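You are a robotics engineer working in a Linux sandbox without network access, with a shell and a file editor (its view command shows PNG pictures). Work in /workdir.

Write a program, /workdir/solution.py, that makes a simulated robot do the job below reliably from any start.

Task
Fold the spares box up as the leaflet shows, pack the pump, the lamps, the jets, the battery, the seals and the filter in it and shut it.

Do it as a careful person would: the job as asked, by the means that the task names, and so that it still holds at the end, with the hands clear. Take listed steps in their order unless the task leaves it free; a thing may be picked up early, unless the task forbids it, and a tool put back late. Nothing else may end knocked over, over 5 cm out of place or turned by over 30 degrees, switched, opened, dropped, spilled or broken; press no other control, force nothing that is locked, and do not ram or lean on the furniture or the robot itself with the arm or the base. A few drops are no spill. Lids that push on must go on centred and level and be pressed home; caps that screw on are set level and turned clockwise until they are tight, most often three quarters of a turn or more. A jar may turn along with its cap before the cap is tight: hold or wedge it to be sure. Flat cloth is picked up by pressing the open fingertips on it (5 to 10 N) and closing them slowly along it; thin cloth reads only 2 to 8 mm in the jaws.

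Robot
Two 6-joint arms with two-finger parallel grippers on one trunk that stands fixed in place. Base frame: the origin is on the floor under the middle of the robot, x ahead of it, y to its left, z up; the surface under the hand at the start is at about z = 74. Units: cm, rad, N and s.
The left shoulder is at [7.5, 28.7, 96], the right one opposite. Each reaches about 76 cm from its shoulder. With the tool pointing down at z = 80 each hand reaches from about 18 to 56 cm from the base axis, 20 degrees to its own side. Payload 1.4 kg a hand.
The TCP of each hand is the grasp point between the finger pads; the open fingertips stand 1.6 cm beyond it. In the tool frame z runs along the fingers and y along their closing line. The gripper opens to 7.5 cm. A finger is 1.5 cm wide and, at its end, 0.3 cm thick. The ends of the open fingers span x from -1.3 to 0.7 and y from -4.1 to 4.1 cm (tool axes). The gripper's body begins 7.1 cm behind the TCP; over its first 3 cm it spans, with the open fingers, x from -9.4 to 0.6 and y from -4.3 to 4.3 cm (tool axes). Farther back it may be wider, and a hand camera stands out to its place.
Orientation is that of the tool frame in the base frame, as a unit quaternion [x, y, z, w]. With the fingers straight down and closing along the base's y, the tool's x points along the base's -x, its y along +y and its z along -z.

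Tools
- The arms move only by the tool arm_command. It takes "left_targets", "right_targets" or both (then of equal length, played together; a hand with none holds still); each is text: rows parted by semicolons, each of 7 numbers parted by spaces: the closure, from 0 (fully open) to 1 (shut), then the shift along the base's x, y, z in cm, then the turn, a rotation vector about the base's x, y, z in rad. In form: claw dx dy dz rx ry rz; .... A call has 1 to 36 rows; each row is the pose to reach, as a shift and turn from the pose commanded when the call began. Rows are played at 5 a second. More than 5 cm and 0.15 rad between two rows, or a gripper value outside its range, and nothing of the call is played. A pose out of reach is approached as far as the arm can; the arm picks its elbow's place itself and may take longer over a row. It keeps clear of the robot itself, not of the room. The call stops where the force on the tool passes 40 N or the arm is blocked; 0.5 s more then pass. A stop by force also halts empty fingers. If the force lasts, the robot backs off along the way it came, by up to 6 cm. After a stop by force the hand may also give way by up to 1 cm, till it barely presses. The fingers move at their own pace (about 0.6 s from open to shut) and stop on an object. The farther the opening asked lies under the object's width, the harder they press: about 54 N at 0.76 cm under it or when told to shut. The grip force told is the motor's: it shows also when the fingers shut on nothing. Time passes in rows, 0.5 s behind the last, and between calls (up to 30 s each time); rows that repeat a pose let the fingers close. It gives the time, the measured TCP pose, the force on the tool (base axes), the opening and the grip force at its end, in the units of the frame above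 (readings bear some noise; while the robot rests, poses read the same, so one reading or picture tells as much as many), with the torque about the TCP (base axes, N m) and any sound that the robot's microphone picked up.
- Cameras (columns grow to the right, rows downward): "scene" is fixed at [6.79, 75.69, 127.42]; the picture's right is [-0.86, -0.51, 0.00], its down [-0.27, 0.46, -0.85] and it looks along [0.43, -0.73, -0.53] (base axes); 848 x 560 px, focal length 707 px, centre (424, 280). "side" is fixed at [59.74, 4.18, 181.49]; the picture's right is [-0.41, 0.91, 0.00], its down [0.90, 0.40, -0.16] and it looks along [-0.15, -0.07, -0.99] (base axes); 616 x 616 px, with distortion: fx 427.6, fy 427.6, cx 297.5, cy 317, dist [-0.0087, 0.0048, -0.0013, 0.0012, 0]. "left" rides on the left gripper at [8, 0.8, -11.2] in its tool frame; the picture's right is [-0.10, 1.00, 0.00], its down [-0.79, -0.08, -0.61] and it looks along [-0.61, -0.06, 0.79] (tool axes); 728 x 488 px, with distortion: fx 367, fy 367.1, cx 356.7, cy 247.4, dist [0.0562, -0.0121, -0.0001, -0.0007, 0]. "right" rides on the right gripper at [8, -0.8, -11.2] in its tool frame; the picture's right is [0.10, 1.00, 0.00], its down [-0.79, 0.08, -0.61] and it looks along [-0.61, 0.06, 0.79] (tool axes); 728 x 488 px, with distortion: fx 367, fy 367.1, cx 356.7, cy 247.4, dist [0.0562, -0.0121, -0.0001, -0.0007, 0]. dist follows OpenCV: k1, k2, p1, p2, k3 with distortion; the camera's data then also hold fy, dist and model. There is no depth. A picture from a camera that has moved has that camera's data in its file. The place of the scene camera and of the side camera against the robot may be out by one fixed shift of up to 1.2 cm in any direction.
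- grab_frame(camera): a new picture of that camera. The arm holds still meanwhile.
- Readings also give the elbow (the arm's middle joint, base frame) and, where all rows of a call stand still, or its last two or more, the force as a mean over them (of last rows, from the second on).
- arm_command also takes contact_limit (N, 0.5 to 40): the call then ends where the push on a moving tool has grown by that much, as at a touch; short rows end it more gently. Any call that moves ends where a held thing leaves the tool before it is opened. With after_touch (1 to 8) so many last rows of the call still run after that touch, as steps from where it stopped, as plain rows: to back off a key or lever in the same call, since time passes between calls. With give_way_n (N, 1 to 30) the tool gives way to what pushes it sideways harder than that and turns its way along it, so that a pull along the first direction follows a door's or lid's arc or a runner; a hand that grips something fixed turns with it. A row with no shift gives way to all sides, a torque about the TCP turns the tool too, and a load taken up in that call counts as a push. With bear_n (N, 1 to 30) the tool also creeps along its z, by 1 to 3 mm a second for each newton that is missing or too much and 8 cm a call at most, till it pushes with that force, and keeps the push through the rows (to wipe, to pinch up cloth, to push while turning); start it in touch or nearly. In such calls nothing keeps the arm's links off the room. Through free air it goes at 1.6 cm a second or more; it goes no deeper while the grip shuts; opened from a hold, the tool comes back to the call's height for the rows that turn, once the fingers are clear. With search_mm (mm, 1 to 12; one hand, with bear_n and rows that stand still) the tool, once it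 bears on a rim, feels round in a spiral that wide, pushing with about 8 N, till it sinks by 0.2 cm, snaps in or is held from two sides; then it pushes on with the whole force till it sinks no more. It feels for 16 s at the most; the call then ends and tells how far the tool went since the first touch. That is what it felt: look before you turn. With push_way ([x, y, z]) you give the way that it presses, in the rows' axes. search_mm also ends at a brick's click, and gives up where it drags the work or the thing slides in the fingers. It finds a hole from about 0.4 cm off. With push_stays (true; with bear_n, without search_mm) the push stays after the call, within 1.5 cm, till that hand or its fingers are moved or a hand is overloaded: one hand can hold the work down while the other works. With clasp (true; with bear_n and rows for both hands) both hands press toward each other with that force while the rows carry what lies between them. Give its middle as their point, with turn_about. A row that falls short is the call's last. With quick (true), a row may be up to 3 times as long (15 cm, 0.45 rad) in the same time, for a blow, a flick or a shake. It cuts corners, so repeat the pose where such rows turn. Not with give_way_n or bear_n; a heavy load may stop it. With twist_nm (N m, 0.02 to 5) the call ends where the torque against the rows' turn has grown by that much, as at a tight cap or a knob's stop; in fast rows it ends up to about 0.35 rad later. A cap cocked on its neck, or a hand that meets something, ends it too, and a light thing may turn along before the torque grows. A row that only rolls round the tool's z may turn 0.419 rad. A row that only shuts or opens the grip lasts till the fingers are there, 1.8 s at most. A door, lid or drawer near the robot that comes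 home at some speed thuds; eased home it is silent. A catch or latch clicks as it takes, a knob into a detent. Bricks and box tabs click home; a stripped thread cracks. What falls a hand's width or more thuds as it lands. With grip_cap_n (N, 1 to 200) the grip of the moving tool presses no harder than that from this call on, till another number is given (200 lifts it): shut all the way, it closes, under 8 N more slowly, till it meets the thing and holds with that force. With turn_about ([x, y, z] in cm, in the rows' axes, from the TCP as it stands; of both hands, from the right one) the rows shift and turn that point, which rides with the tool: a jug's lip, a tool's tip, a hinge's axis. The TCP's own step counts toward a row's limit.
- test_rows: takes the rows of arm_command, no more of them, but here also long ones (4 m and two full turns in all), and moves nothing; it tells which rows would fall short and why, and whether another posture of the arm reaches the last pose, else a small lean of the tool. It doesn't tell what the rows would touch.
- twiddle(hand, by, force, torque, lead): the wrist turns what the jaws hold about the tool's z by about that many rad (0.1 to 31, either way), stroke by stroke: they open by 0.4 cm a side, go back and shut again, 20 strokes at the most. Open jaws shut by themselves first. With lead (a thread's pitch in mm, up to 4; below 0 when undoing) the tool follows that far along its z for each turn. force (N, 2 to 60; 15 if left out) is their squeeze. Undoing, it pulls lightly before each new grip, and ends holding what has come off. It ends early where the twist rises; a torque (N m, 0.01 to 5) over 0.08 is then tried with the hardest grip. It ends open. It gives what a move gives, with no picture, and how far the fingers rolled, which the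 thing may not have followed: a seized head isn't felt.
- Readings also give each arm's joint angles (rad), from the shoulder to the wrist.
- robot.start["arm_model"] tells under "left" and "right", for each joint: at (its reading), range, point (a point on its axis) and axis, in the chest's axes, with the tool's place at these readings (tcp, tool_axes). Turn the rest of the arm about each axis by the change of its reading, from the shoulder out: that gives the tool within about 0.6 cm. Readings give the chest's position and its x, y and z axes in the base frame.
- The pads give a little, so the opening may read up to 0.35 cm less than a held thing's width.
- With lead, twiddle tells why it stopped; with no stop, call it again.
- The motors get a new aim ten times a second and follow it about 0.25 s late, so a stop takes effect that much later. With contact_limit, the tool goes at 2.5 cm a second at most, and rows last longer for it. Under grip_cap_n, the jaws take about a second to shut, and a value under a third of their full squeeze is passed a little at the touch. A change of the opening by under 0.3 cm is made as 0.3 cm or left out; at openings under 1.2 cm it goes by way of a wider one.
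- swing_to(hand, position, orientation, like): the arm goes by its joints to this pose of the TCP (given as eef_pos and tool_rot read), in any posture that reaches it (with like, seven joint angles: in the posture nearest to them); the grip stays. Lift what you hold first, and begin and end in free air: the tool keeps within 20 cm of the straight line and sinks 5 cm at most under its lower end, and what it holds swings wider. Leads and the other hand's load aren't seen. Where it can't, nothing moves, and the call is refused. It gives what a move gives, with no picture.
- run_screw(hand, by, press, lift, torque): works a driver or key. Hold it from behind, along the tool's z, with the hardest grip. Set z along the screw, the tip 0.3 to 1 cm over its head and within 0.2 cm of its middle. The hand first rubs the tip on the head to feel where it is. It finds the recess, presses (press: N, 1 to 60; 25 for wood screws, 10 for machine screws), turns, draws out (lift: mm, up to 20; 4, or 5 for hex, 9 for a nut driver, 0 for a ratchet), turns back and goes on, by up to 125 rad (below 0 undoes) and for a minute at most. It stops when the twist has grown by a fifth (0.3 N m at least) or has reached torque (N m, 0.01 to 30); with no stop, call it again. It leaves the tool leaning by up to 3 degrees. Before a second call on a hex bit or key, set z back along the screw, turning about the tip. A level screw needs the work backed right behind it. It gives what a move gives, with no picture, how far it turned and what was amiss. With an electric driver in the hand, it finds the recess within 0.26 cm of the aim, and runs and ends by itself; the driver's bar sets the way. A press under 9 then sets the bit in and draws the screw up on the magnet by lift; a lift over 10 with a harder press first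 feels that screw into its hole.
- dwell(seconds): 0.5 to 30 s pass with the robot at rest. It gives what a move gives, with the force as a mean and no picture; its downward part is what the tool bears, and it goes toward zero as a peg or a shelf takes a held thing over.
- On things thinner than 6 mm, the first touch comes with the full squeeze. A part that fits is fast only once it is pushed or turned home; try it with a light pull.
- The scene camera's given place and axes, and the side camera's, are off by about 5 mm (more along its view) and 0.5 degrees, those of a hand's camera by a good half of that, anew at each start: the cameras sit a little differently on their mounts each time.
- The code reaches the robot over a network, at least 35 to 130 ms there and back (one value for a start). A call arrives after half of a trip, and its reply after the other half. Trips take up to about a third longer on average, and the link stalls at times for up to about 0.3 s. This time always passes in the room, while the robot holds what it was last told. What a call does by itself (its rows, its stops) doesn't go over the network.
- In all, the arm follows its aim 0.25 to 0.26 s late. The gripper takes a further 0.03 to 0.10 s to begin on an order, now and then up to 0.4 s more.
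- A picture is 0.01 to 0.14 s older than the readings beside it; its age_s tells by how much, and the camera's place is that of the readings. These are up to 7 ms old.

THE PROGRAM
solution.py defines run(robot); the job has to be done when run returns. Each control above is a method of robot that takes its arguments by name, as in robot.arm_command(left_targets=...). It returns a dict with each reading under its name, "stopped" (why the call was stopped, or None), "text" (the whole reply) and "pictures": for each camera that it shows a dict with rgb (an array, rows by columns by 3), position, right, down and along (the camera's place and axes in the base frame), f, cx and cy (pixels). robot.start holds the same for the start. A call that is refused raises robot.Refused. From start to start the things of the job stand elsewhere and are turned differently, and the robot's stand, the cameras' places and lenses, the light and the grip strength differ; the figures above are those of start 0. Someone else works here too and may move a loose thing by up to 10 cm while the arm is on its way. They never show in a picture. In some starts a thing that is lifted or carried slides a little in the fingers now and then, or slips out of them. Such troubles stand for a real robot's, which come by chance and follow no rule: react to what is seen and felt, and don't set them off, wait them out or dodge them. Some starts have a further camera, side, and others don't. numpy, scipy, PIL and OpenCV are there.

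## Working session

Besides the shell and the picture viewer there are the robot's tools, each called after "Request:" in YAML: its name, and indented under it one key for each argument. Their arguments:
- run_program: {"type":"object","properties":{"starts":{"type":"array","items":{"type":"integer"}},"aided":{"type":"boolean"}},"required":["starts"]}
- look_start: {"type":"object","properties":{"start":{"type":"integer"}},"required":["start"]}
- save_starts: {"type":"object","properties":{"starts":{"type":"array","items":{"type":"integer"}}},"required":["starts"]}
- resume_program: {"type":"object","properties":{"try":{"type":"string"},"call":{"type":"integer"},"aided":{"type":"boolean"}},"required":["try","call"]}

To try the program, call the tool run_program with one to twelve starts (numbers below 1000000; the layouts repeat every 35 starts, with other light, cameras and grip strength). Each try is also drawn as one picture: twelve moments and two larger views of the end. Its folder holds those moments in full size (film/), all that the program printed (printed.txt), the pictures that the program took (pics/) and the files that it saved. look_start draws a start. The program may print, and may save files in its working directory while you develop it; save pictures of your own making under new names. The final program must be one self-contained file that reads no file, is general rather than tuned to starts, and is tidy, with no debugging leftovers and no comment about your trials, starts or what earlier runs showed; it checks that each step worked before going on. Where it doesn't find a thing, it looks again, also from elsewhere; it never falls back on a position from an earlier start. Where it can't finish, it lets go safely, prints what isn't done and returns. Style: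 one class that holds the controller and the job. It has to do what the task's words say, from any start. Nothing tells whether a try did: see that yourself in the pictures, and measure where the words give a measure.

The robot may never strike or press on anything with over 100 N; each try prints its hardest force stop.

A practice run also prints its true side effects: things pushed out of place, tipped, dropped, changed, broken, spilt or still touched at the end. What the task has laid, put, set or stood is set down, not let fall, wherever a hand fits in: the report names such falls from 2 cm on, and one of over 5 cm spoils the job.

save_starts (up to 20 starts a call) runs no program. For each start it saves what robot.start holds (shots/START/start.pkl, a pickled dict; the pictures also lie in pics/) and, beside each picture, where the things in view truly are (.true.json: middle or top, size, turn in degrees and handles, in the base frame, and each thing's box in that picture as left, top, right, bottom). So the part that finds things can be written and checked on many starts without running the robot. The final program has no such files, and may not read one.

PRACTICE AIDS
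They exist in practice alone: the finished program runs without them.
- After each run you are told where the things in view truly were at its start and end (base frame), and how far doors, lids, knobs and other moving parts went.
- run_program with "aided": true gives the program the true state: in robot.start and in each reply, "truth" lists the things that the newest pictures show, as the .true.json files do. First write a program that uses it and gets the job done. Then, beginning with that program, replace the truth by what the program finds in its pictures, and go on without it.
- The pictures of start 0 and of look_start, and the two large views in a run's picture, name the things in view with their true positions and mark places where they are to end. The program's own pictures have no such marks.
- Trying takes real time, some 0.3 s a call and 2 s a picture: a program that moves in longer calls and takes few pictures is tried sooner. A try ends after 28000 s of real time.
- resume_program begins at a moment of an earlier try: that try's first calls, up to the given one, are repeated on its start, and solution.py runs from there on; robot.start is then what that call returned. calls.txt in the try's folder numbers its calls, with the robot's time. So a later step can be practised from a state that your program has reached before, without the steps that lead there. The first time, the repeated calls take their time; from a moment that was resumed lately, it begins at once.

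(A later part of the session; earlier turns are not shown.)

```bash
cd /workdir && sed -n 1,300p src/e_fold.py
```

```text
    # ---------------------------------------------------------------- placing and holding the box

    def hinge(self, name, along, **folds):
        """A crease's frame: x leads out over the flat panel, y along the crease, z off the parent."""
        parent, point, axis, _ = PANELS[name]
        axis, up = np.array([*axis, 0.0]), np.array([0, 0, 1.0])
        origin = np.array([*point, CARD / 2]) + along * abs(axis)
        return panel_frames(self.box, {**self.folds, **folds})[parent] @ pose(origin, np.c_[np.cross(up, axis), -axis, up])

    def edge(self, name, hinge, along):
        """Where a flap's free edge is in a crease's frame."""
        _, point, axis, outline = PANELS[name]
        outward = np.array([-axis[1], axis[0]])
        length = ((np.array(outline) - point) @ outward).max()
        place = (*(point + length * outward + along * np.abs(axis)), CARD / 2)
        return apply(inverse(hinge) @ panel_frames(self.box, self.folds)[name], place)

    def station(self, work):
        """Where the box is to stand for a piece of work: within reach, and with the place of work on the table."""
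        inset, nearest, farthest, turn = STATIONS[work]
        return pose((np.clip(self.table[0] + inset, nearest, farthest), 0, TABLE), rot("z", turn))

    def bring(self, work):
        for _ in range(6):
            goal = self.station(work)
            if (abs(gap(self.box, goal)[[0, 1, 5]]) < (1.8, 3.0, 0.11)).all():
                return
            if self.folds["front"] > 80 and "front" not in self.working:
                self.carry(["front"], 0, goal)
            elif max(self.folds["side", 1], self.folds["side", -1]) > 65:
                self.carry([("side", side) for side in (-1, 1) if self.folds["side", side] > 65], -2, goal)
            else:
                self.slide(goal)
        raise Unfinished("the box doesn't get to where it can be worked on")

    def end_grips(self, hand, boxes):
        """Poses, for each pose of the blank, in which shut fingertips stand on the table at one of its ends."""
        def grip(box, x, lean):
            return box @ pose((x, y, 0), rot("y", -lean) @ DOWN, TIP + (np.clip(lean / 10, -0.7, 0.6), 0, 0.1))

        def fits(box, x, lean):
            return all(self.reaches(hand, shifted(grip(box, x, lean), box[:3, 1] * np.sign(y) * out)) for out in (0, 2))

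        y, limit = (33.5, 7) if hand == "left" else (-19.45, 3)
        for x in np.array([0, -0.5, 0.5, -1, 1]) * limit:
            leans = [next((lean for lean in (10, 20, 0, 30, -12, 39, -22, 46, -32) if fits(box, x, lean)), None)
                     for box in (boxes[0], boxes[-1])]
            if None not in leans and apply(boxes[0], (x, y, 0))[0] > self.table[0] + 2:
                return [grip(box, x, lean) for box, lean in zip(boxes, np.linspace(*leans, len(boxes)))]
        raise Unfinished(f"the {hand} hand can't reach the end of the blank")

    def slide(self, goal):
        """Clasp the flat blank by its two ends and slide it to goal."""
        for _ in range(4):
            first = self.box
            for hand, way in (("left", 1), ("right", -1)):
                self.travel(hand, self.above(hand, shifted(self.end_grips(hand, [self.box])[0], way * 1.5 * self.box[:3, 1]), 5), 0.97)
            self.look("right")
            if np.linalg.norm(gap(self.box, first) * (1, 1, 1, 0, 0, 30)) < 2:
                break
        count = 8 + int(np.linalg.norm(gap(goal, self.box) * (1, 1, 1, 0, 0, 30)))
        boxes = [blend(self.box, goal, share) for share in np.linspace(0, 1, count)]
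        down, along, away = {}, {}, {}
        for hand, way in (("left", 1), ("right", -1)):
            grips = self.end_grips(hand, boxes)
            outside = shifted(grips[0], way * 1.5 * self.box[:3, 1])
            drag = apply(grips[-1], TIP) - apply(grips[0], TIP)
            drag *= min(2.0, 4.5 / (np.linalg.norm(drag) + 1e-6))
            down[hand] = [self.above(hand, outside, 1.5), shifted(outside, (0, 0, -0.2))]
            along[hand] = [(shifted(grip, (0, 0, -0.2)), (0, 0, -5) - way * 6 * box[:3, 1] + drag * (k > 0))
                           for k, (grip, box) in enumerate(zip(grips, boxes))]
        self.move_both(down, step=1.5)
        self.move_both({hand: path[:1] for hand, path in along.items()}, step=1.0)
        self.move_both({hand: path[1:] for hand, path in along.items()})
        for _ in range(3):
            short = {hand: goal[:3, :3].T @ (apply(along[hand][-1][0], TIP) - apply(self.real(hand), TIP)) for hand in HANDS}
            short = {hand: goal[:3, :3] @ (short[hand][0], (short["left"][1] + short["right"][1]) / 2, 0) for hand in HANDS}
            if max(map(np.linalg.norm, short.values())) > 0.7:
                self.move_both({hand: [(along[hand][-1][0], self.push[hand][:3] + np.clip(1.5 * short[hand], -3, 3))] for hand in HANDS}, step=1)
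        for hand, way in (("left", 1), ("right", -1)):
            clear = shifted(self.real(hand), way * 0.8 * goal[:3, 1] + (0, 0, 0.5))
            away[hand] = [clear, self.above(hand, clear, 8)]
        self.move_both(away, step=2)
        self.box = goal
        self.park("left")
        self.travel("right", self.overlook("right", 12), 0)
        self.look("right")

    def gripping(self, hinge, grip, angle, reach):
        """The pose of a hand that pinches a flap from its free edge, the fingertips so far from the crease."""
        return hinge @ pose((0, 0, 0), rot("y", 90 - angle)) @ pose((0, 0, reach), grip, TIP)

    def wall_grip(self, names, along, moves):
        """A pose from which the right hand can pinch one of these standing walls and follow the box's moves."""
        for lean in LEANS:
            for name in names:
                for flip in (1, -1):
                    hinge = self.hinge(name, along) @ pose((-0.35 * (name == "front"), 0, 0))
                    grip = self.gripping(hinge, across(flip, lean), 90, 2.3)
                    if all(self.reaches("right", move @ grip) for move in moves):
                        return grip
        raise Unfinished("the right hand can't reach a wall")

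    def pinch(self, hand, grip):
        """Come down astride a wall and shut the fingers on it; tells whether they hold it."""
        self.travel(hand, self.above(hand, grip, 4.5), 0.25, grip)
        self.move(hand, 1, grip_cap_n=200)
        return 0.08 < self.width(hand) < 1.4

    def release(self, hand, grip):
        self.move(hand, grip, 0.35, grip, grip, grip, self.above(hand, grip, 7))

    def carry(self, names, along, goal):
        """Slide the box to goal by one of its walls."""
        def plan():
            return self.wall_grip(names, along, [blend(self.box, goal, share) @ inverse(self.box) for share in (0, 0.5, 1)]),

        grip, = self.prepare("right", None, plan)
        if self.pinch("right", grip):
            grip, self.box = goal @ inverse(self.box) @ grip, goal
            self.move("right", grip, step=2)
            self.settle("right", grip, 0.5, (1, 1, 0))
        self.release("right", self.aim("right"))
        self.look("right")

    def prepare(self, hand, work, plan, hold=None):
        """Have the box at its station, held if need be, and a hand over the first pose of a plan made on a fresh look."""
        for attempt in range(6):
            if work:
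                self.bring(work)
            if hold:
                hold()
            else:
                self.park(OTHER[hand])
            result = plan()
            over = self.above(hand, result[0], 7)
            if self.watcher == hand and np.linalg.norm(gap(self.aim(hand), over) * np.repeat((1, 10 * (attempt < 2)), 3)) < 6.5:
                return result
            self.travel(hand, over, min(self.closure[hand], 0.3))
            self.look(hand)
        raise Unfinished("the box doesn't stay in its place")

    def pin(self, hand, spot, force):
        """Pin the box to the table with shut fingers; spot is their pose and force their push, in the box frame."""
        for _ in range(4):
            miss = abs(apply(inverse(self.box) @ self.real(hand), TIP) - apply(spot, TIP))
            if (miss < (2, 1.2, 0.8)).all() and self.push[hand].any():
                return
            if (miss > (2, 0.5, 0.6)).any():
                self.park(OTHER[hand])
                self.travel(hand, self.above(hand, self.box @ spot, 4), 0.97)
                self.look(hand)
                self.travel(hand, self.above(hand, self.box @ spot, 1.2), 0.97)
                self.settle(hand, self.above(hand, self.box @ spot, 1.2))
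            self.move(hand, self.box @ shifted(spot, (0, 0, -0.3)), (self.box @ spot, self.box[:3, :3] @ force), step=1.2)
        raise Unfinished("the box can't be held")

    def hold_flat(self, x, y, force):
        """Hold the blank down with the left hand at a place that lies on the table."""
        place = (max(x, self.table[0] + 4 - self.box[0, 3]), y, CARD)
        turn = self.bearing("left", apply(self.box, place)) - heading(self.box)
        self.pin("left", pose(place, rot("z", turn) @ rot("y", -25) @ DOWN, TIP + (0.6, 0, 0.1)), (0, 0, -force))

    def hold_wall(self, force=14):
        """Hold the box down by its front wall with the right hand, which leans out of the way."""
        self.pin("right", pose((0, -7.7, 5.62), rot("x", 45) @ DOWN, TIP + (0, -0.3, 0.1)), (0, 2, -force))

    def grip_wall(self):
        """Pinch the front wall with the right hand and press it down, so that the box can neither slide nor tip."""
        for _ in range(3):
            if self.closure["right"] == 1 and self.width("right") > 0.5 and self.push["right"].any():
                return
            grip, = self.prepare("right", None, lambda: (self.wall_grip(["front"], 0, [np.eye(4)]),))
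            if self.pinch("right", grip):
                self.move("right", (self.real("right"), (0, 0, -12)), step=1.5)
        raise Unfinished("the box can't be held")

    # ---------------------------------------------------------------- the sides, the wings and the ears

    def straddle(self, hinge, grip, roll, width, press=0.0, lift=0.0):
        """The pose and push of a hand whose inner fingertip stands on a flap's parent, right by the crease."""
        inward = np.array([0, -np.sign(grip[0, 1]) * width / 2, 0])
        target = hinge @ pose((-0.3, 0, CARD / 2), rot("y", -roll) @ grip, TIP + inward)
        arm, down = target[:3, :3] @ inward, -hinge[:3, 2]
        return target, np.r_[(press - lift) * down, np.cross(arm, (press + lift) * down)]

    def farthest(self, hand, stance, first, last, lean_cost):
        """The grip across a crease with which a hand's stance gets farthest from first toward last, and how far."""
        def fits(grip, angle, rise=0):
            return self.reaches(hand, shifted(stance(grip, angle), (0, 0, rise)))

        best = (-np.inf, None, None)
        for lean in LEANS:
            for grip in (across(1, lean), across(-1, lean)):
                if last - lean_cost * lean > best[0] and fits(grip, first) and fits(grip, first, 3):
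                    angles = np.arange(last, max(first, best[0] + lean_cost * lean), -2)
                    angle = next((angle for angle in angles if fits(grip, angle) and fits(grip, (first + angle) / 2)), None)
                    best = best if angle is None else (angle - lean_cost * lean, grip, angle)
        if best[1] is None:
            raise Unfinished(f"the {hand} hand can't reach the crease")
        return stance(best[1], first), *best[1:]

    def land(self, hand, stance, width, height):
        """Set the fingertips down on the work from a little above it."""
        self.travel(hand, shifted(stance[0], (0, 0, height)), 1 - width / OPENING)
        self.settle(hand, shifted(stance[0], (0, 0, height)), axes=(1, 1, 0))
        aimed = shifted(stance[0], (apply(self.aim(hand), TIP) - apply(stance[0], TIP)) * (1, 1, 0))
        self.move(hand, shifted(aimed, (0, 0, -0.5)), (aimed, stance[1] / 2), step=1.2)
        felt = np.clip((apply(aimed, TIP) - apply(self.real(hand), TIP))[2], -0.8, 0.3)
        self.drift[hand] = shifted(self.drift[hand], (0, 0, felt))
        self.move(hand, (aimed, stance[1]), step=1.2)

    def pry(self, hand, name, along, work):
        """Raise a low flap: squeeze it between its crease and its free edge, and roll the hand."""
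        def plan():
            hinge = self.hinge(name, along)
            edge = self.edge(name, hinge, along)
            return *self.farthest(hand, lambda grip, roll: self.straddle(hinge, grip, roll, edge[0])[0], -3.3, 46, 0.6), hinge, edge

        _, grip, roll, hinge, edge = self.prepare(hand, work, plan)
        at, wide = partial(self.straddle, hinge, grip), edge[0] + 1.2
        self.land(hand, at(-3.3, wide, 18, -6), wide, 2 + edge[2])
        self.move(hand, 1, at(-3.3, edge[0], 18, -6), step=1, grip_cap_n=14 if self.folds[name] < 25 else 30)
        self.rest(0.6)
        span = self.width(hand)
        path = [at(0, span, 22), at(5, span, 25, 3), at(roll, span, 23, 3)]
        if span < edge[0] - 1.2:
            # The squeeze has folded the flap up between the fingers, or they have slipped off it.
            self.move(hand, at(0, 0.3, 12), step=1, grip_cap_n=30)
            self.rest(0.6)
            span, roll = self.width(hand), min(roll, 16 if name == "flap" else 34)
            path = [at(roll, span, 8)]
        if span > 0.08 and not self.move(hand, *path, step=1):
            self.rest(2.5)
        self.move(hand, 1 - wide / OPENING, at(roll / 2, wide, 6), at(0, wide)[0], self.above(hand, at(0, wide)[0], 7))
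        self.folds[name] += 18
        self.look(hand)

    def bend(self, hand, name, along):
        """Pinch a standing side or wing and swing it far over, so that it springs back upright."""
        def plan():
            hinge = self.hinge(name, along)
            return *self.farthest(hand, lambda grip, angle: self.gripping(hinge, grip, angle, reach), 90, last, 0.05), hinge

        # A side meets more resistance than a wing: its ears jam on the flat walls.
        reach, last, torque = (2.6, 150, 14) if name[0] == "side" else (2.2, 154, 4)
        upright, grip, top, hinge = self.prepare(hand, "near wing's swing" if name == ("wing", -1) else "far " + name[0], plan)
        arc = [self.gripping(hinge, grip, angle, reach) for angle in np.linspace(90, top, 5)]
        if self.pinch(hand, shifted(upright, hinge[:3, 0] * (reach + 0.9) * np.cos(np.radians(self.folds[name])))):
            self.move(hand, *[(target, np.r_[0, 0, -1, -torque * k * hinge[:3, 1]]) for k, target in enumerate(arc)])
            self.rest(SETTING + 2)
            self.move(hand, *arc[-2::-1])
            self.folds[name] = 86
            self.folds.update({ear: -9 for ear in CREASES if PANELS[ear][0] == name})
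        self.release(hand, upright)
        self.look(hand)

    def raise_flap(self, name):
        """Work a side or a wing until it stands upright by itself."""
        hand, along = ("right", -4) if name[0] == "side" else ("left", 22.5)
        work, wanted = ("far " if name[1] > 0 else "near ") + name[0], 85 if name[0] == "side" else 87
        self.working = (name,)
        for _ in range(12):
            if self.folds[name] < 52:
                self.pry(hand, name, along, work)
                continue
            self.bend(hand, name, along)
            if self.folds[name] >= wanted:
                return
            wanted -= 1.5
        raise Unfinished(f"a {name[0]} doesn't stay up")

    def ear_grip(self, name, flip, angle):
        """The pose of a hand that pinches an ear from above."""
        end, side = (-1 if name[0] == "front ear" else 1), name[1]
        swing = pose((side * 10.15, end * 7.83, 0), rot("z", end * side * angle))
        return self.box @ swing @ pose((0, end * (4.5 if flip * end < 0 else 3.8), 3.2), rot("z", 90 * flip) @ DOWN, TIP)

    def ear_swing(self, hand, name):
        """The pose astride an ear, and the grip and the angles with which the wrist swings it farthest."""
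        middle = apply(panel_frames(self.box, self.folds)[name], (name[1] * 14.2, PANELS[name][3][2][1], CARD / 2))
        swings = []
        for flip in (1, -1):
            for first in self.folds[name] + np.array([0, 12, 24, 36]):
                angles = np.linspace(first, 153, 13)
                grips = [self.ear_grip(name, flip, angle) for angle in angles]
                astride = shifted(grips[0], (middle - apply(grips[0], TIP)) * (1, 1, 0))
                count = next((k for k, grip in enumerate(grips) if not self.reaches(hand, grip)), 13)
                if count > 1 and self.reaches(hand, astride):
                    swings.append((angles[count - 1] - 0.1 * first, astride, flip, angles[:count]))
        if not swings:
            raise Unfinished(f"the {hand} hand can't reach a {name[0]}")
        return max(swings, key=lambda swing: swing[0])[1:]

    def fold_ear(self, name):
        """Pinch an ear, swing it far into the box and let it spring back square."""
        hand, work, hold = "left", "back ear", self.hold_wall
        if name[0] == "front ear":
            hand, work, hold = "right", "far side", lambda: self.hold_flat(0, 18, 12)
```

```bash
cd /workdir && sed -n 300,600p src/e_fold.py
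```

```text
            hand, work, hold = "right", "far side", lambda: self.hold_flat(0, 18, 12)
        self.working = (name,)
        for _ in range(4):
            astride, flip, angles = self.prepare(hand, work, lambda: self.ear_swing(hand, name), hold)
            arc = [self.ear_grip(name, flip, angle) for angle in angles]
            self.travel(hand, self.above(hand, astride, 4), 0.3, astride)
            self.move(hand, 1, arc[0], 1, grip_cap_n=200)
            if 0.08 < self.width(hand) < 0.7:
                self.move(hand, *arc[1:])
                self.rest(SETTING)
                self.folds[name] = SET * (angles[-1] - 12)
                arc = [self.ear_grip(name, flip, angle) for angle in np.linspace(max(angles[0], self.folds[name]), angles[-1], 5)]
                self.move(hand, *arc[-2::-1], 0.5, arc[0], arc[0], self.above(hand, arc[0], 7))
            else:
                self.release(hand, arc[0])
            self.look(hand)
            if self.folds[name] > 76:
                return
        raise Unfinished(f"a {name[0]} doesn't stay in")

    # ---------------------------------------------------------------- the front wall

    def tilt(self, top):
        """Pitch the box by a side, so that the table bends the flat front wall up."""
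        def plan():
            crease = self.hinge("front", 0)
            swings = [crease @ pose((0, 0, 0), rot("y", angle)) @ inverse(crease) for angle in np.linspace(0, top, 5)]
            return self.wall_grip([("side", -1), ("side", 1)], -4, swings), swings

        grip, swings = self.prepare("right", "front", plan)
        if self.pinch("right", grip):
            self.move("right", *[(swing @ grip, (0, 0, -2)) for swing in swings[1:]], step=2)
            self.rest(SETTING)
            self.move("right", *[swing @ grip for swing in swings[-2::-1]], step=2)
            self.folds["front"] = SET * (top - 10)
        self.release("right", grip)
        self.look("right")

    def rolling(self, front, bend, width, force):
        """The pose and push of the right hand while its inner fingertip bears on the inner wall's outer face."""
        frame = panel_frames(self.box, {**self.folds, "front": front, "top": bend, "inner": bend})["inner"]
        turn = self.box[:3, :3] @ rot("x", np.interp(front + 2 * bend, (30, 90), (40, 22))) @ DOWN
        inward = np.array([0, width / 2 + 0.15, 0])
        push = force * spin(np.radians(np.interp(front + 2 * bend, (20, 70), (-35, 0))) * self.box[:3, 0]) @ frame[:3, 2]
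        return pose(apply(frame, (FRONT_GRIP, -17.85, -0.15)), turn, TIP + inward), np.r_[push, np.cross(turn @ inward, push)]

    def astride(self, width, y, z, roll, force=0):
        """The closure, pose and push of the right hand across the front wall, its inner fingertip at y and z."""
        return 1 - width / OPENING, (self.box @ pose((FRONT_GRIP, y, z), rot("x", roll) @ DOWN, TIP + (0, width / 2, 0)), (0, 0, -force))

    def front_entry(self):
        """Where the right hand starts toward the front wall, its closure, and its way up with the wall."""
        front, bend = self.folds["front"], (self.folds["top"] + self.folds["inner"]) / 2
        if bend > 38:
            # The strip is curled already: the outer finger lifts the wall itself.
            stages = [self.astride(6.5, -3.7 - 4.2 * np.cos(angle), 4.7 + max(0.5, 4.2 * np.sin(angle)), 45)[1]
                      for angle in np.radians(np.linspace(min(front, 80), 91, 6))]
            return shifted(stages[0][0], -2.5 * self.box[:3, 1]), 1 - 6.5 / OPENING, [*stages, *self.astride(5.3, -3.7, 6.7, 30)]
        touch = self.rolling(front, bend, 0.1, 0)[0]
        outside = shifted(touch, -2 * panel_frames(self.box, self.folds)["inner"][:3, 2])
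        if front + 2 * bend < 90:
            hinge = self.hinge("front", FRONT_GRIP)
            edge = self.edge("inner", hinge, FRONT_GRIP)
            touch = pose(apply(hinge, (edge[0] - 0.3, 0, max(0.5, edge[2] - 2.0))), touch[:3, :3], TIP)
            outside = shifted(touch, -2 * self.box[:3, 1])
        high, bent = max(front, 72), max(bend, 24)
        path = [touch] + [self.rolling(front + share * (high - front), bend + share * (bent - bend), 0.1, 2.5) for share in np.linspace(0, 1, 7)[1:]]
        for share in np.linspace(0, 1, 5)[1:]:
            path += [1 - 6.5 * share / OPENING, self.rolling(high + (87 - high) * share, bent + 6 * share, 6.5 * share, 3)]
        return outside, 0.98, path + [self.rolling(86, max(angle, bent + 6), 6.5, 4) for angle in (40, 48, 56)]

    def roll_front(self):
        """Lift the front wall, and roll its top and the inner wall down over the ears."""
        outside, closure, path = self.prepare("right", "front", self.front_entry, lambda: self.hold_flat(-3, 5, 18))
        self.travel("right", self.above("right", outside, 3), closure, outside)
        self.move("right", *path, step=0.8, grip_cap_n=200)
        stages = ((5.3, -3.7, 4.8, 15, 9), (5.0, -3.8, 3.8, 8, 11), (4.5, -4.1, 2.8, 3, 11), (4.0, -4.5, 1.8, 0, 9), (3.9, -4.6, 1.0, 0, 5))
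        for stage in (*stages, stages[-1][:4]):
            self.move("right", *self.astride(*stage), step=1.5)
        self.folds.update(front=88, top=85, inner=85)

    def lock_front(self):
        """Squeeze the inner wall against the front wall while the left hand presses its tabs down; tells whether they click."""
        def squeezing(width):
            return list(self.astride(width, max(width, 0.9) - 8.3, 1.0, 0))

        def pressing(y, z):
            return self.box @ pose((-8.5, y, z), rot("y", -27) @ rot("z", -90) @ DOWN, TIP + (0, 0.25, 0.1))

        clicks = self.clicks
        for width in (3, 2.2, 1.6, 0.85):
            self.move("right", *squeezing(width), step=1.5, grip_cap_n=200)
        self.move("left", self.aim("left"), self.above("left", self.aim("left"), 8), pressing(3, 8.5), pressing(-7.65, 7.5))
        self.settle("left", pressing(-7.65, 7.0))
        self.move("left", pressing(-7.65, 5.5), step=1.2)
        for width in (0.85, 0.5, 1.25, 0.8, 1.25, 0.3, 1.25, 0.8):
            self.move_both({"left": [(pressing(-7.65, 5.6), (0, 0, -15))], "right": squeezing(width)}, step=1.2)
            self.rest(1)
            if self.clicks >= clicks + 2:
                break
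        there = squeezing(0.9)[1][0]
        self.move_both({"left": [(pressing(-7.65, 5.5), (0, 0, -18))], "right": [0, *[there] * 8]})
        self.move("left", pressing(-7.65, 5.7), pressing(-7.65, 8), pressing(5, 9))
        self.move("right", self.above("right", there, 10))
        return self.clicks >= clicks + 2

    def fold_front(self):
        self.working = ("front",)
        for attempt in range(7):
            if self.folds["front"] + self.folds["top"] / 2 < 10:
                self.tilt(36 + 4 * min(attempt, 2))
                continue
            self.roll_front()
            clicked = self.lock_front()
            self.look("right")
            if self.folds["front"] > 80 and (clicked or attempt > 2):
                self.working, self.locked = (), [name for name in CREASES if _lineage(name)[-1] != "back" and name[0] != "back ear"]
                self.folds.update(dict.fromkeys(self.locked, 90.0))
                return
        raise Unfinished("the inner wall's tabs don't catch")

    # ---------------------------------------------------------------- the lid

    def lift_lid(self):
        """Pinch the lid's flap, fold it, and lift the lid by it so far that the back wall stays off the table."""
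        def lifting(grip, back, flap, force=0):
            hinge = self.hinge("flap", 0, back=back, lid=0)
            return self.gripping(hinge, grip, flap, 0.5), force * hinge[:3, 2]

        def plan():
            grips = [across(flip, lean) for lean in LEANS[:4] for flip in (1, -1)]
            counts = [next((k for k, stage in enumerate(stages) if not self.reaches("left", lifting(grip, *stage)[0])), len(stages))
                      for grip in grips]
            if max(counts) < 6:
                raise Unfinished("the left hand can't lift the lid")
            grip = grips[np.argmax(counts)]
            return lifting(grip, self.folds["back"], 90)[0], grip, stages[1:max(counts)]

        stages = [(0, 106, 0), (0, 100, 0), (10, 92, 0.5), (20, 85, 1), (30, 77, 1.2), (40, 70, 1.3), (50, 65, 1.4), (60, 62, 1.5), (70, 62, 1.5)]
        _, grip, stages = self.prepare("left", "lid", plan, self.grip_wall)
        at = partial(self.straddle, self.hinge("flap", 0, back=0, lid=0) @ pose((0.3, 0, 0)), grip)
        edge = self.edge("flap", self.hinge("flap", 0), 0)
        wide = edge[0] + 1.1
        self.land("left", at(0, wide, 14, -4), wide, 2 + edge[2] + self.hinge("flap", 0)[2, 3] - TABLE)
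        path = [entry for width in np.linspace(wide, 0.3, 7)[1:] for entry in (1 - width / OPENING, at(0, width, 14, -4))]
        self.move("left", *path, 1, at(0, 0.3, 8), step=1, grip_cap_n=30)
        self.rest(0.6)
        if 0.08 < self.width("left") < 0.7:
            self.move("left", at(16, 0.3, 6), step=1.5)
            self.rest(SETTING)
            self.move("left", *[lifting(grip, *stage) for stage in stages], step=2.5)
            self.rest(3)
            self.move("left", *[lifting(grip, *stage) for stage in stages[-2:3:-1]], lifting(grip, 28, 62)[0], step=2.5)
            self.folds.update(back=23, lid=0, flap=59)
            self.working = ("back",)
        there = self.aim("left")
        self.move("left", 0.5, there, there, there @ pose((0, 0, -6)), step=2.5)
        self.look("left")

    def fold_flap(self):
        """Give the lid's flap a fold that leaves it springy: it holds the lid by pressing on the inner wall."""
        for _ in range(8):
            self.working = ("flap",)
            if self.folds["flap"] < 28:
                self.pry("left", "flap", 0, "lid")
            else:
                self.lift_lid()
                if "back" in self.working and self.folds["back"] + self.folds["lid"] > 13:
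                    return
        raise Unfinished("the lid's flap doesn't stay up")

    def nudging(self, back, lid, reach, width, normal=0.0, along=0.0, centre=None, slack=0.0):
        """The closure, pose and push of the left hand on the lid's outside, its upper fingertip reach from the hinge."""
        frame, total = panel_frames(self.box, {**self.folds, "back": back, "lid": lid})["lid"], back + lid
        place = apply(frame, (0, 28.85, 0)) - (15.4 - reach) * self.box[:3, :3] @ rot("x", max(57, total))[:, 1]
        place -= 7.6 * np.radians(slack) * frame[:3, 2]
        corner = (0, -width / 2 - np.interp(total, (120, 135), (0.3, 0.15)), 0.1)
        target = pose(place, self.box[:3, :3] @ rot("x", -min(45, 180 - total + slack)) @ DOWN, TIP + corner)
        force = normal * frame[:3, 2] + along * frame[:3, 1]
        arm = (place if centre is None else apply(frame, (0, 13.46 + centre, 0))) - apply(target, TIP)
        return 1 - width / OPENING, (target, np.r_[force, np.cross(arm, force)])

    def push_back_up(self, hold):
        """Get the left hand behind the lid and push until the back wall stands."""
        def plan():
            touch = self.nudging(self.folds["back"], self.folds["lid"], 12.8, 0.2)[1][0]
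            outside = shifted(touch, self.box[:3, :3] @ (0, 4.5, -0.5))
            return shifted(outside, (0, 0, 3)), outside, touch

        _, outside, touch = self.prepare("left", "lid", plan, hold)
        stages = [(32, 5, 12.8, 0.2, 1.5), (45, 8, 12.8, 2, 1.5), (60, 8, 12.8, 4, 1.6), (75, 8, 11.5, 6, 1.8, -1), (88, 8, 9, 7.3, 2, -1)]
        stages = [(back, max(lid, self.folds["lid"]), *rest) for back, lid, *rest in stages if back > min(self.folds["back"] + 3, 80)]
        self.move("left", 0.97, self.above("left", outside, 5), outside, grip_cap_n=200)
        self.move("left", touch, step=1.5)
        self.move("left", *[entry for stage in stages for entry in self.nudging(*stage)], step=2.5)

    def raise_back(self):
        self.working = ("back",)
        for _ in range(3):
            self.push_back_up(self.grip_wall)
            lid = self.folds["lid"]
            self.move("left", *self.nudging(90, max(lid, 11), 9, 7.3, 2.5))
            self.rest(SETTING)
            closure, (last, _) = self.nudging(48, lid, 12.8, 0.2)
            away = shifted(last, self.box[:3, :3] @ (0, 3.5, -0.5))
            self.move("left", *self.nudging(75, lid, 11.5, 5), *self.nudging(60, lid, 12.8, 2), closure, last, away,
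                      self.above("left", away, 9), step=2.5)
            self.folds["back"] = 50
            self.park("left")
            self.travel("right", self.overlook("right", 16), 0)
            self.look("right")
            if self.folds["back"] > 30:
                self.working = ()
                return
        raise Unfinished("the back wall doesn't stay up")

    def tucking(self, back, lid, flap, normal=0.0, off=0.0):
        """The pose and push of the right hand's shut fingers on the flap's outside, near its free edge."""
        frame = panel_frames(self.box, {**self.folds, "back": back, "lid": lid, "flap": flap})["flap"]
        corner = (0, np.interp(back + lid + flap, (215, 240), (-0.2, 0.4)), 0.1)
        target = pose(apply(frame, (0, 32.26, -off)), self.box[:3, :3] @ rot("x", 42) @ DOWN, TIP + corner)
        return target, normal * frame[:3, 2] + 0.6 * np.sign(normal) * frame[:3, 1]

    def lower_lid(self):
        """Bring the lid down with the left hand until the flap hangs over the front wall; tells whether it got there."""
        self.push_back_up(self.hold_wall)
        stages = [(lid, 9, 7.3, normal) for lid, normal in ((20, 2.5), (32, 2.7), (45, 3)) if lid > self.folds["lid"]]
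        self.move("left", *[entry for stage in stages for entry in self.nudging(90, *stage)],
                  *self.nudging(90, max(52, self.folds["lid"] + 3), 9, 7.3, 10, -3, 2.2), step=1.3)
        self.move("right", self.aim("right"), shifted(self.aim("right"), self.box[:3, :3] @ (0, -5, 2)), step=2)
        self.move("left", *self.nudging(90, 64, 9, 7.3, 12, -3, 2), step=1)
        self.working = ("lid",)
        for lid, normal in ((64, 7), (60, 3), (54, 3)):
            self.move("left", *self.nudging(90, lid, 9, 7.3, normal, -1, 2), step=1)
            self.folds.update(back=90, lid=63)
            self.look("right")
            if self.folds["back"] + self.folds["lid"] < 162:
                break
        return self.folds["back"] + self.folds["lid"] > 141

    def tuck_flap(self):
        """Press the lid home with the left hand while the right guides the flap in behind the inner wall."""
        def aside(target, *shift):
            return shifted(target, self.box[:3, :3] @ shift)

        angles = [self.folds[name] for name in ("back", "lid", "flap")]
        near = self.tucking(*angles, off=2)[0]
        self.move("right", aside(near, 0, -3, 0), near, step=2)
        self.settle("right", near)
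        self.move("right", self.tucking(*angles)[0], step=1)
        for lid, flap, normal in ((64, 72, 5), (65, 88, 5), (67, 106, 6), (72, 106, 7), (77, 104, 8), (80, 100, 8)):
            push = 0.086 * (flap - 59)
            self.move_both({"left": self.nudging(90, lid, 9, 7.3, normal, 0.3 * push, 1.5, 3),
                            "right": [self.tucking(90, lid, flap, push)]}, step=1)
        off = aside(self.aim("right"), 0, -1.2, 0.6)
        self.move_both({"left": self.nudging(90, 82, 9, 7.3, 10, 0, 4), "right": [off, aside(off, 0, -4, 4)]}, step=1)
        self.move("left", *self.nudging(90, 90, 9, 7.3, 16, 0, 8), step=1)
        self.rest(SETTING)
        self.folds.update(back=88, lid=92, flap=85)

    def shut_lid(self):
        for _ in range(4):
            if self.lower_lid():
                self.tuck_flap()
            there = self.aim("left")
            self.move("left", there, shifted(there, (0, 0, 4)), self.above("left", shifted(there, 5 * self.box[:3, 1]), 16), step=2)
            self.park("right")
            self.rest(2)
            self.working = ("back",)
            self.look("left")
            if self.folds["back"] > 78 and self.folds["back"] + self.folds["lid"] > 170:
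                return
            self.working = ("back", "flap")
            self.look("left")
        raise Unfinished("the lid doesn't stay shut")
```

```bash
cd /workdir && cat src/c_see.py
```

```text
    # ---------------------------------------------------------------- pictures

    def camera_pose(self, picture):
        return self.mirrored(pose(picture["position"], rotation_of([picture["right"], picture["down"], picture["along"]])))

    def view(self, camera, picture=None):
        """A new picture, with the camera's true pose and a mask of what the robot doesn't hide."""
        if picture is None:
            picture = self.robot.grab_frame(camera=self.limb(camera))["pictures"][self.limb(camera)]
        smooth = gaussian_filter(np.asarray(picture["rgb"], np.float32), (0.7, 0.7, 0))
        view = {"camera": camera, "rgb": smooth, "fx": picture["f"], "fy": self.mirror * picture.get("fy", picture["f"]),
                "cx": picture["cx"], "cy": picture["cy"], "dist": picture.get("dist", np.zeros(5)) * np.array([1, 1, self.mirror, 1, 1]),
                "warm": smooth[..., 0] - smooth[..., 2], "light": smooth.mean(2),
                "tint": np.log((smooth[..., 0] + 6) / (smooth[..., 2] + 6)), "told": self.camera_pose(picture)}
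        if camera in HANDS:
            view["joints"] = self.solve(camera, view["told"] @ inverse(self.mount[camera]), self.joints(camera))[0]
        self.place(view)
        view["clear"] = self.unhidden(view)
        return view

    def place(self, view):
        camera = view["camera"]
        if camera in HANDS:
            view["pose"] = self.real(camera, view["joints"]) @ self.mount[camera] @ self.lens_error[camera]
        else:
            view["pose"] = view["told"] @ self.lens_error[camera]

    def unhidden(self, view):
        lumps = [cuboid((-6, 16.6), (-41, 41), (84, 92))]
        for hand in HANDS:
            own = hand == view["camera"]
            joints = view["joints"] if own else self.joints(hand)
            parts = gripper_parts(self.width(hand))
            lumps += [apply(self.real(hand, joints), part) for part in (parts[:-1] if own else parts)]
            _, points, axes = self.forward(hand, joints)
            links = [*points[:5], points[4] + 6 * axes[4] * self.chain[hand]["sense"] * self.mirror]
            ball = cuboid((-3, 3), (-3, 3), (-3, 3))
            lumps += [np.vstack([a + ball, b + ball]) for a, b in zip(links, links[1:]) if not own]
        hidden = np.zeros(view["light"].shape, np.uint8)
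        for lump in lumps:
            points = (lump[:, None, None] + np.linspace(0, 1, 5)[:, None] * (lump[None] - lump[:, None])[:, :, None])
            points = points.reshape(-1, 3)
            points = points[apply(inverse(view["pose"]), points)[:, 2] > 1.0]
            if len(points) > 2:
                pixels = np.clip(project(view, points), -3000, 3000).astype(np.int32)
                cv2.fillConvexPoly(hidden, cv2.convexHull(pixels), 1)
        hidden = cv2.dilate(hidden, np.ones((11, 11) if view["camera"] in HANDS else (5, 5)))
        return (hidden == 0).astype(np.float32)

    def lens_shift(self, view):
        """How far a hand camera sits from its given place, by the outline of the open fingers."""
        hand, half = view["camera"], self.width(view["camera"]) / 2
        z = np.linspace(-3.5, 1.0, 10)
        thick = np.array([1.77, 1.57, 1.35, 1.15, 0.94, 0.76, 0.67, 0.58, 0.47, 0.39])
        deep = np.array([4.08, 3.68, 3.35, 3.03, 2.71, 2.44, 2.16, 1.76, 1.41, 0.9])
        lines = np.array([np.stack(np.broadcast_arrays(x, s * (half + y), z), 1)
                          for s in (1, -1) for x, y in ((0.6, thick), (-deep, 0))])
        level = np.log(view["light"] + 10)

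        def seen(shift):
            return project({**view, "pose": self.mount[hand] @ pose(shift)}, lines)

        shift = np.zeros(3)
        for reach in (20, 10, 4):
            pixels = seen(shift)
            normals = np.gradient(pixels, axis=1)[..., ::-1] * (1, -1)
            normals *= np.sign(normals * (pixels - pixels[[1, 0, 3, 2]]))[..., :1] / np.linalg.norm(normals, axis=2)[..., None]
            offsets = np.arange(-reach - 2, reach + 2.1, 0.5)
            values = sample(level, (pixels[:, :, None] + offsets[:, None] * normals[:, :, None]).reshape(40, -1, 2))
            found, height = peak(values[:, 4:] - values[:, :-4], offsets[2:-2])
            shift = least_squares(
                lambda x: np.r_[(((seen(x) - pixels) * normals).sum(2).ravel() - found)[height > 0.1] * 4 / reach, x / 0.4],
                shift, loss="soft_l1").x
        return shift

    # ---------------------------------------------------------------- the box in pictures

    def covered(self, frames, eye, points, margin):
        """For each point: whether card lies before it, and whether its ray meets card at all."""
        before, met = np.zeros(len(points), bool), np.zeros(len(points), bool)
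        for name, frame in frames.items():
            back = inverse(frame)
            start, ends = apply(back, eye), apply(back, points)
            rise = ends[:, 2] - start[2]
            share = (CARD / 2 - start[2]) / np.where(abs(rise) < 1e-9, 1e-9, rise)
            hit = within(PANELS[name][3], start + share[:, None] * (ends - start), margin) & (share > 0)
            met |= hit
            before |= hit & ((1 - share) * np.linalg.norm(ends - start, axis=1) > 0.25)
        return before, met

    def outline(self, view, box, folds, panels=None):
        """The edges of the box, or of some of its panels, that this view should show."""
        frames = panel_frames(box, folds)
        stack = np.array(list(frames.values()))[EDGES[:, 0].astype(int)]
        eye = view["pose"][:3, 3]
        middle = np.einsum("nij,nj->ni", stack[:, :3], np.c_[EDGES[:, 1:3], np.tile((CARD / 2, 1), (len(EDGES), 1))])
        outward = np.einsum("nij,nj->ni", stack[:, :3, :2], EDGES[:, 3:5])
        rays = (eye - middle) / np.linalg.norm(eye - middle, axis=1)[:, None]
        facing = (rays * stack[:, :3, 2]).sum(1)
        crease = EDGES[:, 5].astype(int)
        bend = np.where(crease >= 0, np.array([folds[name] for name in CREASES])[crease], 0.0)
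        lit = (crease == -1) & ((rays * outward).sum(1) > 0) & (outward[:, 2] > 0.5)
        points = middle + (np.sign(facing) * np.where(lit, -0.5, 1) * CARD / 2)[:, None] * stack[:, :3, 2]
        points -= (np.sign(facing) * CARD / 2 * np.tan(np.radians(np.clip(bend, 0, 100) / 2)))[:, None] * outward
        pixels = project(view, points)
        along = project(view, points + 0.05 * np.cross(outward, stack[:, :3, 2])) - pixels
        normals = np.c_[along[:, 1], -along[:, 0]] / (np.linalg.norm(along, axis=1)[:, None] + 1e-9)
        normals *= np.sign((normals * (project(view, points + 0.05 * outward) - pixels)).sum(1))[:, None]
        keep = (abs(facing) > 0.13) & ((crease < 0) | (bend > 35)) & (sample(view["clear"], pixels) > 0.99)
        keep &= (apply(inverse(view["pose"]), points)[:, 2] > 3) & (True if panels is None else panels[EDGES[:, 0].astype(int)])
        keep[keep] = ~self.covered(frames, eye, (points + lit[:, None] * 0.25 * outward)[keep], 0.1)[0]
        sideways = outward - (outward * rays).sum(1)[:, None] * rays
        beside = points + 0.55 * sideways / np.linalg.norm(sideways, axis=1)[:, None]
        free = ~self.covered(frames, eye, beside[keep], 0.0)[1] | (crease[keep] == -2)
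        return {"panel": EDGES[keep, 0].astype(int), "local": np.einsum("nji,nj->ni", stack[keep, :3, :3], points[keep] - stack[keep, :3, 3]),
                "pixels": pixels[keep], "normals": normals[keep], "free": free, "cut": crease[keep] < 0,
                "slot": crease[keep] == -2}

    def edge_strength(self, view, edges, reach):
        """How much each place along the edges' normals looks like the end of a card face."""
        offsets = np.arange(-reach - 3, reach + 3.1, 0.5)
        line = edges["pixels"][:, None] + offsets[:, None] * edges["normals"][:, None]
        warm, light, tint, clear = (sample(view[key], line) for key in ("warm", "light", "tint", "clear"))
        inner, outer = slice(4, -8), slice(8, -4)
        drop = (warm[:, inner] - warm[:, outer]) / (np.maximum(warm[:, :-12], 0) + 15)
        change = (light[:, inner] - light[:, outer]) / (light[:, :-12] + 15)
        shade = np.where(edges["cut"][:, None], np.maximum(change, -0.7 * change), abs(change))
        strength = np.where(edges["free"][:, None], drop, 2 * shade)
        strength *= (tint[:, :-12] > 0.22) & (clear[:, :-12] > 0.99) & (clear[:, 12:] > 0.99)
        return strength, offsets[6:-6]

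    def fit_box(self, views, box, folds, box_spread, fold_spread, view_spread, reaches, panels=None):
        """Fit the box's pose, its creases and the views' poses to the edges in the pictures.

        The spreads tell how far each may be off. Returns the box, the folds, the information
        matrix of all unknowns and the share of the expected edges that were found."""
        size = 6 + len(CREASES)
        spread = np.r_[box_spread, np.radians([fold_spread.get(name, 1.0) for name in CREASES]),
                       np.concatenate([view_spread(view) for view in views])]
        total, folds = np.zeros(len(spread)), dict(folds)
        for reach in reaches:
            found = []
            for view in views:
                edges = self.outline(view, box, folds, panels)
                near = reach if view["camera"] in HANDS else max(2, round(reach / 3))
                strength, offsets = self.edge_strength(view, edges, near)
                offset, height = peak(np.minimum(strength, 0.6 + 0.1 * strength) * (1 - 0.3 * (offsets / near) ** 2), offsets)
                edges["targets"] = edges["pixels"] + offset[:, None] * edges["normals"]
                edges["trust"] = np.where(edges["free"], 1.0 * (height > 0.2), 0.35 * (height > 0.13))
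                edges["trust"] *= ~edges["slot"] | (reach <= 5)
                edges["scale"] = max(0.6, near / 5)
                found.append(edges)
            for _ in range(3):
                frames = panel_frames(box, folds)
                stack = np.array(list(frames.values()))
                pivots = np.array([apply(frames[name], (*PANELS[name][1], CARD / 2)) for name in CREASES])
                axes = np.array([frames[name][:3, :2] @ PANELS[name][2] for name in CREASES])
                normal, pull, hits, expected = np.diag(spread ** -2.0), total / spread ** 2, [], []
                for k, (view, edges) in enumerate(zip(views, found)):
                    frame = stack[edges["panel"]]
                    points = np.einsum("nij,nj->ni", frame[:, :3, :3], edges["local"]) + frame[:, :3, 3]
                    pixels = project(view, points)
                    miss = ((pixels - edges["targets"]) * edges["normals"]).sum(1)
                    grade = np.stack([((project(view, points + 0.01 * axis) - pixels) * edges["normals"]).sum(1) / 0.01
                                      for axis in np.eye(3)], 1)
                    slope = np.zeros((len(points), len(spread)))
                    slope[:, :6] = np.c_[grade, np.cross(points - box[:3, 3], grade)]
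                    slope[:, 6:size] = (np.cross(axes, points[:, None] - pivots) * grade[:, None]).sum(2) * CARRIES[edges["panel"]]
                    slope[:, size + 6 * k:size + 6 * k + 6] = -np.c_[grade, np.cross(points - self.pivot(view), grade)]
                    weight = edges["trust"] / (1 + (miss / edges["scale"]) ** 2) / (2.5 * edges["scale"]) ** 2
                    normal += slope.T @ (slope * weight[:, None])
                    pull += slope.T @ (weight * miss)
                    hits.append((edges["free"] & (edges["trust"] > 0) & (abs(miss) < 1.5)).sum())
                    expected.append(edges["free"].sum())
                step = -np.linalg.solve(normal, pull)
                total += step
                box = about(box[:3, 3], step[:6]) @ box
                folds = {name: folds[name] + np.degrees(step[6 + k]) for k, name in enumerate(CREASES)}
                for k, view in enumerate(views):
                    view["pose"] = about(self.pivot(view), step[size + 6 * k:size + 6 * k + 6]) @ view["pose"]
        return {"box": box, "folds": folds, "information": normal, "hits": sum(hits), "share": sum(hits) / (sum(expected) + 1),
                "first share": (hits[0] + 5) / (expected[0] + 5)}

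    def pivot(self, view):
        """The point about which a view's pose is least sure to turn: a hand's TCP, or the camera."""
        if view["camera"] in HANDS:
            return (view["pose"] @ inverse(self.mount[view["camera"]]))[:3, 3]
        return view["pose"][:3, 3]

    # ---------------------------------------------------------------- finding the blank, calibration

    def top_view(self, view, key, grid):
        pixels = project(view, grid)
        seen = (sample(view["clear"], pixels) > 0.99) & (apply(inverse(view["pose"]), grid)[..., 2] > 1)
        return sample(view[key], pixels), seen

    def find_box(self, views, yaws, folds):
        """The box's rough pose: its shape, as each camera would see it, is slid and turned over the card-coloured places."""
        cell = 0.75
        grid = table_grid(np.arange(-15, 105, cell), np.arange(-75, 75, cell), TABLE + CARD)
        span = np.arange(-49, 50) * cell
        votes = []
        for view in views:
            tint, seen = self.top_view(view, "tint", grid)
            votes.append((seen * np.clip((tint - 0.27) / 0.12, -1, 1) * (tint < 0.95)).astype(np.float32))
        flat = max(map(abs, folds.values())) < 5
        best = (-np.inf, None)
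        for yaw in yaws:
            frames = panel_frames(pose(self.box[:3, 3], rot("z", yaw)), folds)
            points = table_grid(span, span, CARD).reshape(-1, 3) + self.box[:3, 3]
            scores = 0
            for view, vote in [(views[0], sum(votes))] if flat else zip(views, votes):
                shape = self.covered(frames, view["pose"][:3, 3], points, 0.2)[1].reshape(99, 99).astype(np.float32)
                scores = scores + cv2.matchTemplate(vote, shape, cv2.TM_CCORR)
            i, j = np.unravel_index(scores.argmax(), scores.shape)
            if scores[i, j] > best[0]:
                best = (scores[i, j], pose(grid[i + 49, j + 49] - (0, 0, CARD), rot("z", yaw)))
        return best[1] if best[0] * cell ** 2 > 250 else None

    def scan_folds(self, views, box, folds, name):
        """The angles of a crease, and of the creases that go with it, that agree best with the pictures."""
        coarse = np.arange(0, 97, 6.0)
        options = {"front": [{"front": a, "top": b, "inner": b} for a in coarse for b in coarse],
                   "back": [{"back": a, "lid": b} for a in coarse for b in coarse]}
        options = options.get(name, [{name: a} for a in np.arange(0, 124, 3.0)])
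        moved = CARRIES[:, CREASES.index(name)]
        scores = np.array([-0.02 * sum(abs(angle - folds[key]) for key, angle in option.items()) for option in options])

        def parts(option, wanted):
            return {key: frame for (key, frame), taken in zip(panel_frames(box, {**folds, **option}).items(), wanted) if taken}

        for view in views:
            eye = view["pose"][:3, 3]
            crease = apply(parts({}, moved)[name], (*PANELS[name][1], 0))
            span = np.linspace(-24, 24, 61)
            points = table_grid(span, span, 0).reshape(-1, 3) @ view["pose"][:3, :3].T + crease
            tint, seen = self.top_view(view, "tint", points)
            seen &= ~self.covered(parts({}, ~moved), eye, points, 0.3)[1]
            points, votes = points[seen], 0.3 * np.clip((tint[seen] - 0.27) / 0.12, -1, 1)
            scores += [votes[self.covered(parts(option, moved), eye, points, 0.0)[1]].sum() for option in options]
        for k in np.argsort(-scores)[:45]:
            for view in views:
                edges = self.outline(view, box, {**folds, **options[k]}, moved)
                strength, _ = self.edge_strength(view, edges, 4 if view["camera"] in HANDS else 1)
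                scores[k] += 100 + (np.clip(strength.max(1, initial=0), 0, 0.45) - 0.17).sum()
        return options[scores.argmax()]

    def track(self, views):
        """Fit the box to new views; the creases that are being worked may stand at any angle."""
        def doubt(view):
            return np.repeat((0.3, 0.01) if view["camera"] in HANDS else (0.03, 0.0004), 3)

        def fit(box, folds, reaches, loose, panels):
            spread = {name: 6.0 if name in loose else 0.02 if name in self.locked else 3.0 for name in CREASES}
            return self.fit_box(views, box, folds, (1.5, 1.5, 0.02, 0.001, 0.001, 0.08), spread, doubt, reaches, panels)

        sure = ~CARRIES[:, [CREASES.index(name) for name in self.working]].any(1)
        result = fit(self.box, self.folds, (45, 30, 18, 10, 5), (), sure)
        poses = [view["pose"] for view in views]
        for guess in [{}] + [guess for name in self.working for guess in GUESSES.get(name, ())]:
            if result["share"] < 0.55:
                for view in views:
                    self.place(view)
                box = self.find_box(views, heading(self.box) + np.arange(-48, 49, 4), {**self.folds, **guess})
                second = result if box is None else fit(box, {**self.folds, **guess}, (30, 18, 10, 5), (), sure)
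                if second["hits"] > result["hits"]:
                    result, poses = second, [view["pose"] for view in views]
        for view, frame in zip(views, poses):
            view["pose"] = frame
        folds, loose = result["folds"], {}
        for name in self.working:
            loose.update(self.scan_folds(views, result["box"], {**folds, **loose}, name))
        return fit(result["box"], {**folds, **loose}, (18, 10, 5, 3) if len(loose) > len(self.working) else (10, 5, 3), loose, None)

    def look(self, hand):
        """Measure the box, its creases, and where this hand truly is beside it."""
        self.take_stock(hand)
        for attempt, needed in enumerate((0.5, 0.48, 0.45, 0.35)):
            self.drift[hand] = np.eye(4)
            views = [self.view(camera) for camera in (hand, *self.fixed[:attempt + 1])]
            told = views[0]["pose"]
            fit = self.track(views)
            if fit["share"] > needed and fit["first share"] > needed - 0.15 and fit["hits"] > 40:
                self.box, self.folds = pose((*fit["box"][:2, 3], TABLE), rot("z", heading(fit["box"]))), fit["folds"]
                self.drift[hand], self.watcher = views[0]["pose"] @ inverse(told), hand
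                return views
            if attempt == 1:
                self.move(hand, self.above(hand, self.aim(hand), 8))
            elif attempt == 2:
                self.move(hand, self.overlook(hand))
            self.rest(1)
        raise Unfinished("the box can't be made out")

    def overlook(self, hand, height=25):
        """A pose from which a hand's camera sees the box."""
        way = 1 if hand == "right" else -1
        return pose((np.clip(self.box[0, 3] - 2, 34, 40), -14 * way + 6, TABLE + height), rot("z", 55 * way) @ DOWN)

    def locate_view(self, view):
        """A view's pose against the flat blank, with its information matrix, or None."""
        for search in (False, True):
            box = self.find_box([view], heading(self.box) + np.arange(-12, 13, 3), self.folds) if search else self.box
            if box is not None:
                moved = dict(view)
                fit = self.fit_box([moved], box, self.folds, np.full(6, 1e-5), dict.fromkeys(CREASES, 0.01),
                                   lambda _: np.repeat((1.5, 0.06), 3), (60, 45, 30, 20, 12, 7, 4, 3, 3))
                if fit["share"] > 0.6 and fit["hits"] > 50:
                    return {**moved, "in box": inverse(box) @ moved["pose"], "information": fit["information"][-6:, -6:]}
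        return None

    def calibrate(self, sightings):
        """Find the arms' and the fixed cameras' errors, and the blank's pose, from views of the blank."""
        spread = np.r_[5, 5, 0.2, np.tile(np.r_[np.full(6, 0.03), 0.02, 0.02, 0.03], 2),
                       np.tile([0.9, 0.9, 0.9, 0.008, 0.008, 0.008], len(self.fixed))]
        first = self.box
        for hand in HANDS:
            self.drift[hand] = np.eye(4)
        roots = []
        for view in sightings:
            play = np.r_[np.full(3, 0.12), np.full(3, 0.004)] if view["camera"] in HANDS else np.full(6, 1e-4)
            roots.append(np.linalg.cholesky(np.linalg.inv(np.linalg.inv(view["information"]) + np.diag(play ** 2))).T)

        def residuals(x):
            self.box = about(first[:3, 3], np.r_[x[:2], 0, 0, 0, x[2]]) @ first
            for k, hand in enumerate(HANDS):
                self.arm_error[hand] = x[3 + 9 * k:12 + 9 * k]
            for k, camera in enumerate(self.fixed):
                self.lens_error[camera] = about(np.zeros(3), x[21 + 6 * k:27 + 6 * k])
            result = [x / spread]
            for view, root in zip(sightings, roots):
                self.place(view)
                measured = {**view, "pose": self.box @ view["in box"]}
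                result.append(root @ np.r_[self.pivot(measured) - self.pivot(view), gap(measured["pose"], view["pose"])[3:]])
            return np.concatenate(result)

        best = least_squares(residuals, np.zeros(len(spread)), x_scale=spread, loss="soft_l1", f_scale=2.0, max_nfev=12)
        return residuals(best.x)[len(spread):].reshape(-1, 6)

    def survey_poses(self, hand):
        """Poses of many kinds from which a hand's camera sees the blank and the table beside it."""
        way = 1 if hand == "right" else -1
        middle = np.clip(apply(self.box, (-3, 5, 0)), (34, -5, TABLE), (39, 5, TABLE))
        stances = [(0, -8, 18, 0, 0), (0, -8, 12, 40, 0), (2, -2, 9, 90, 0), (8, -5, 9, 80, 25), (-3, -3, 9, 50, 25),
                   (-2, -5, 9, 0, 0), (0, -18, 9, 90, 0), (12, -26, 14, 50, 25), (2, -38, 16, 55, 0)]
        poses = [pose(middle + (x, way * y, z), rot("z", way * turn) @ rot("y", -lean) @ DOWN) for x, y, z, turn, lean in stances]
        return [target for target in poses if self.reaches(hand, target)]

    def find_blank(self):
        self.move_both({hand: [0, self.home(hand)] for hand in HANDS})
        for hand in (None, *HANDS):
            if hand:
                self.move(hand, self.overlook(hand))
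            box = self.find_box([self.view(camera) for camera in (*HANDS, *self.fixed)], np.arange(0, 360, 4), self.folds)
            if hand:
                self.park(hand)
            if box is not None:
                self.box = box
                return
        raise Unfinished("the blank isn't to be seen")

    def survey(self):
        """Find the blank, the table and the cartons, and set the arms and cameras right by the blank."""
        self.find_blank()
        if abs(heading(self.box)) > 90:
            self.swap_sides()
        for _ in range(3):
            views = [self.view(camera) for camera in (*self.fixed, *HANDS)]
            first = self.locate_view(views[0])
            for hand in HANDS:
                for target in self.survey_poses(hand):
                    self.move(hand, target)
                    views.append(self.view(hand))
                self.park(hand)
                shifts = [self.lens_shift(view) for view in views if view["camera"] == hand]
                self.lens_error[hand] = pose(np.median(shifts, 0))
            last = self.locate_view(self.view("scene"))
            if first and last and np.linalg.norm(apply(last["in box"] @ inverse(first["in box"]), (0, 0, 0))) < 1.0:
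                sightings = [sighting for sighting in map(self.locate_view, views) if sighting]
                if all(sum(sighting["camera"] == hand for sighting in sightings) >= 4 for hand in HANDS):
                    break
            self.find_blank()
        else:
            raise Unfinished("the blank can't be measured")
        self.calibrate(sightings)
        for view in views:
            self.place(view)
        self.table = self.find_table(views)
        self.note_cartons(views)
```

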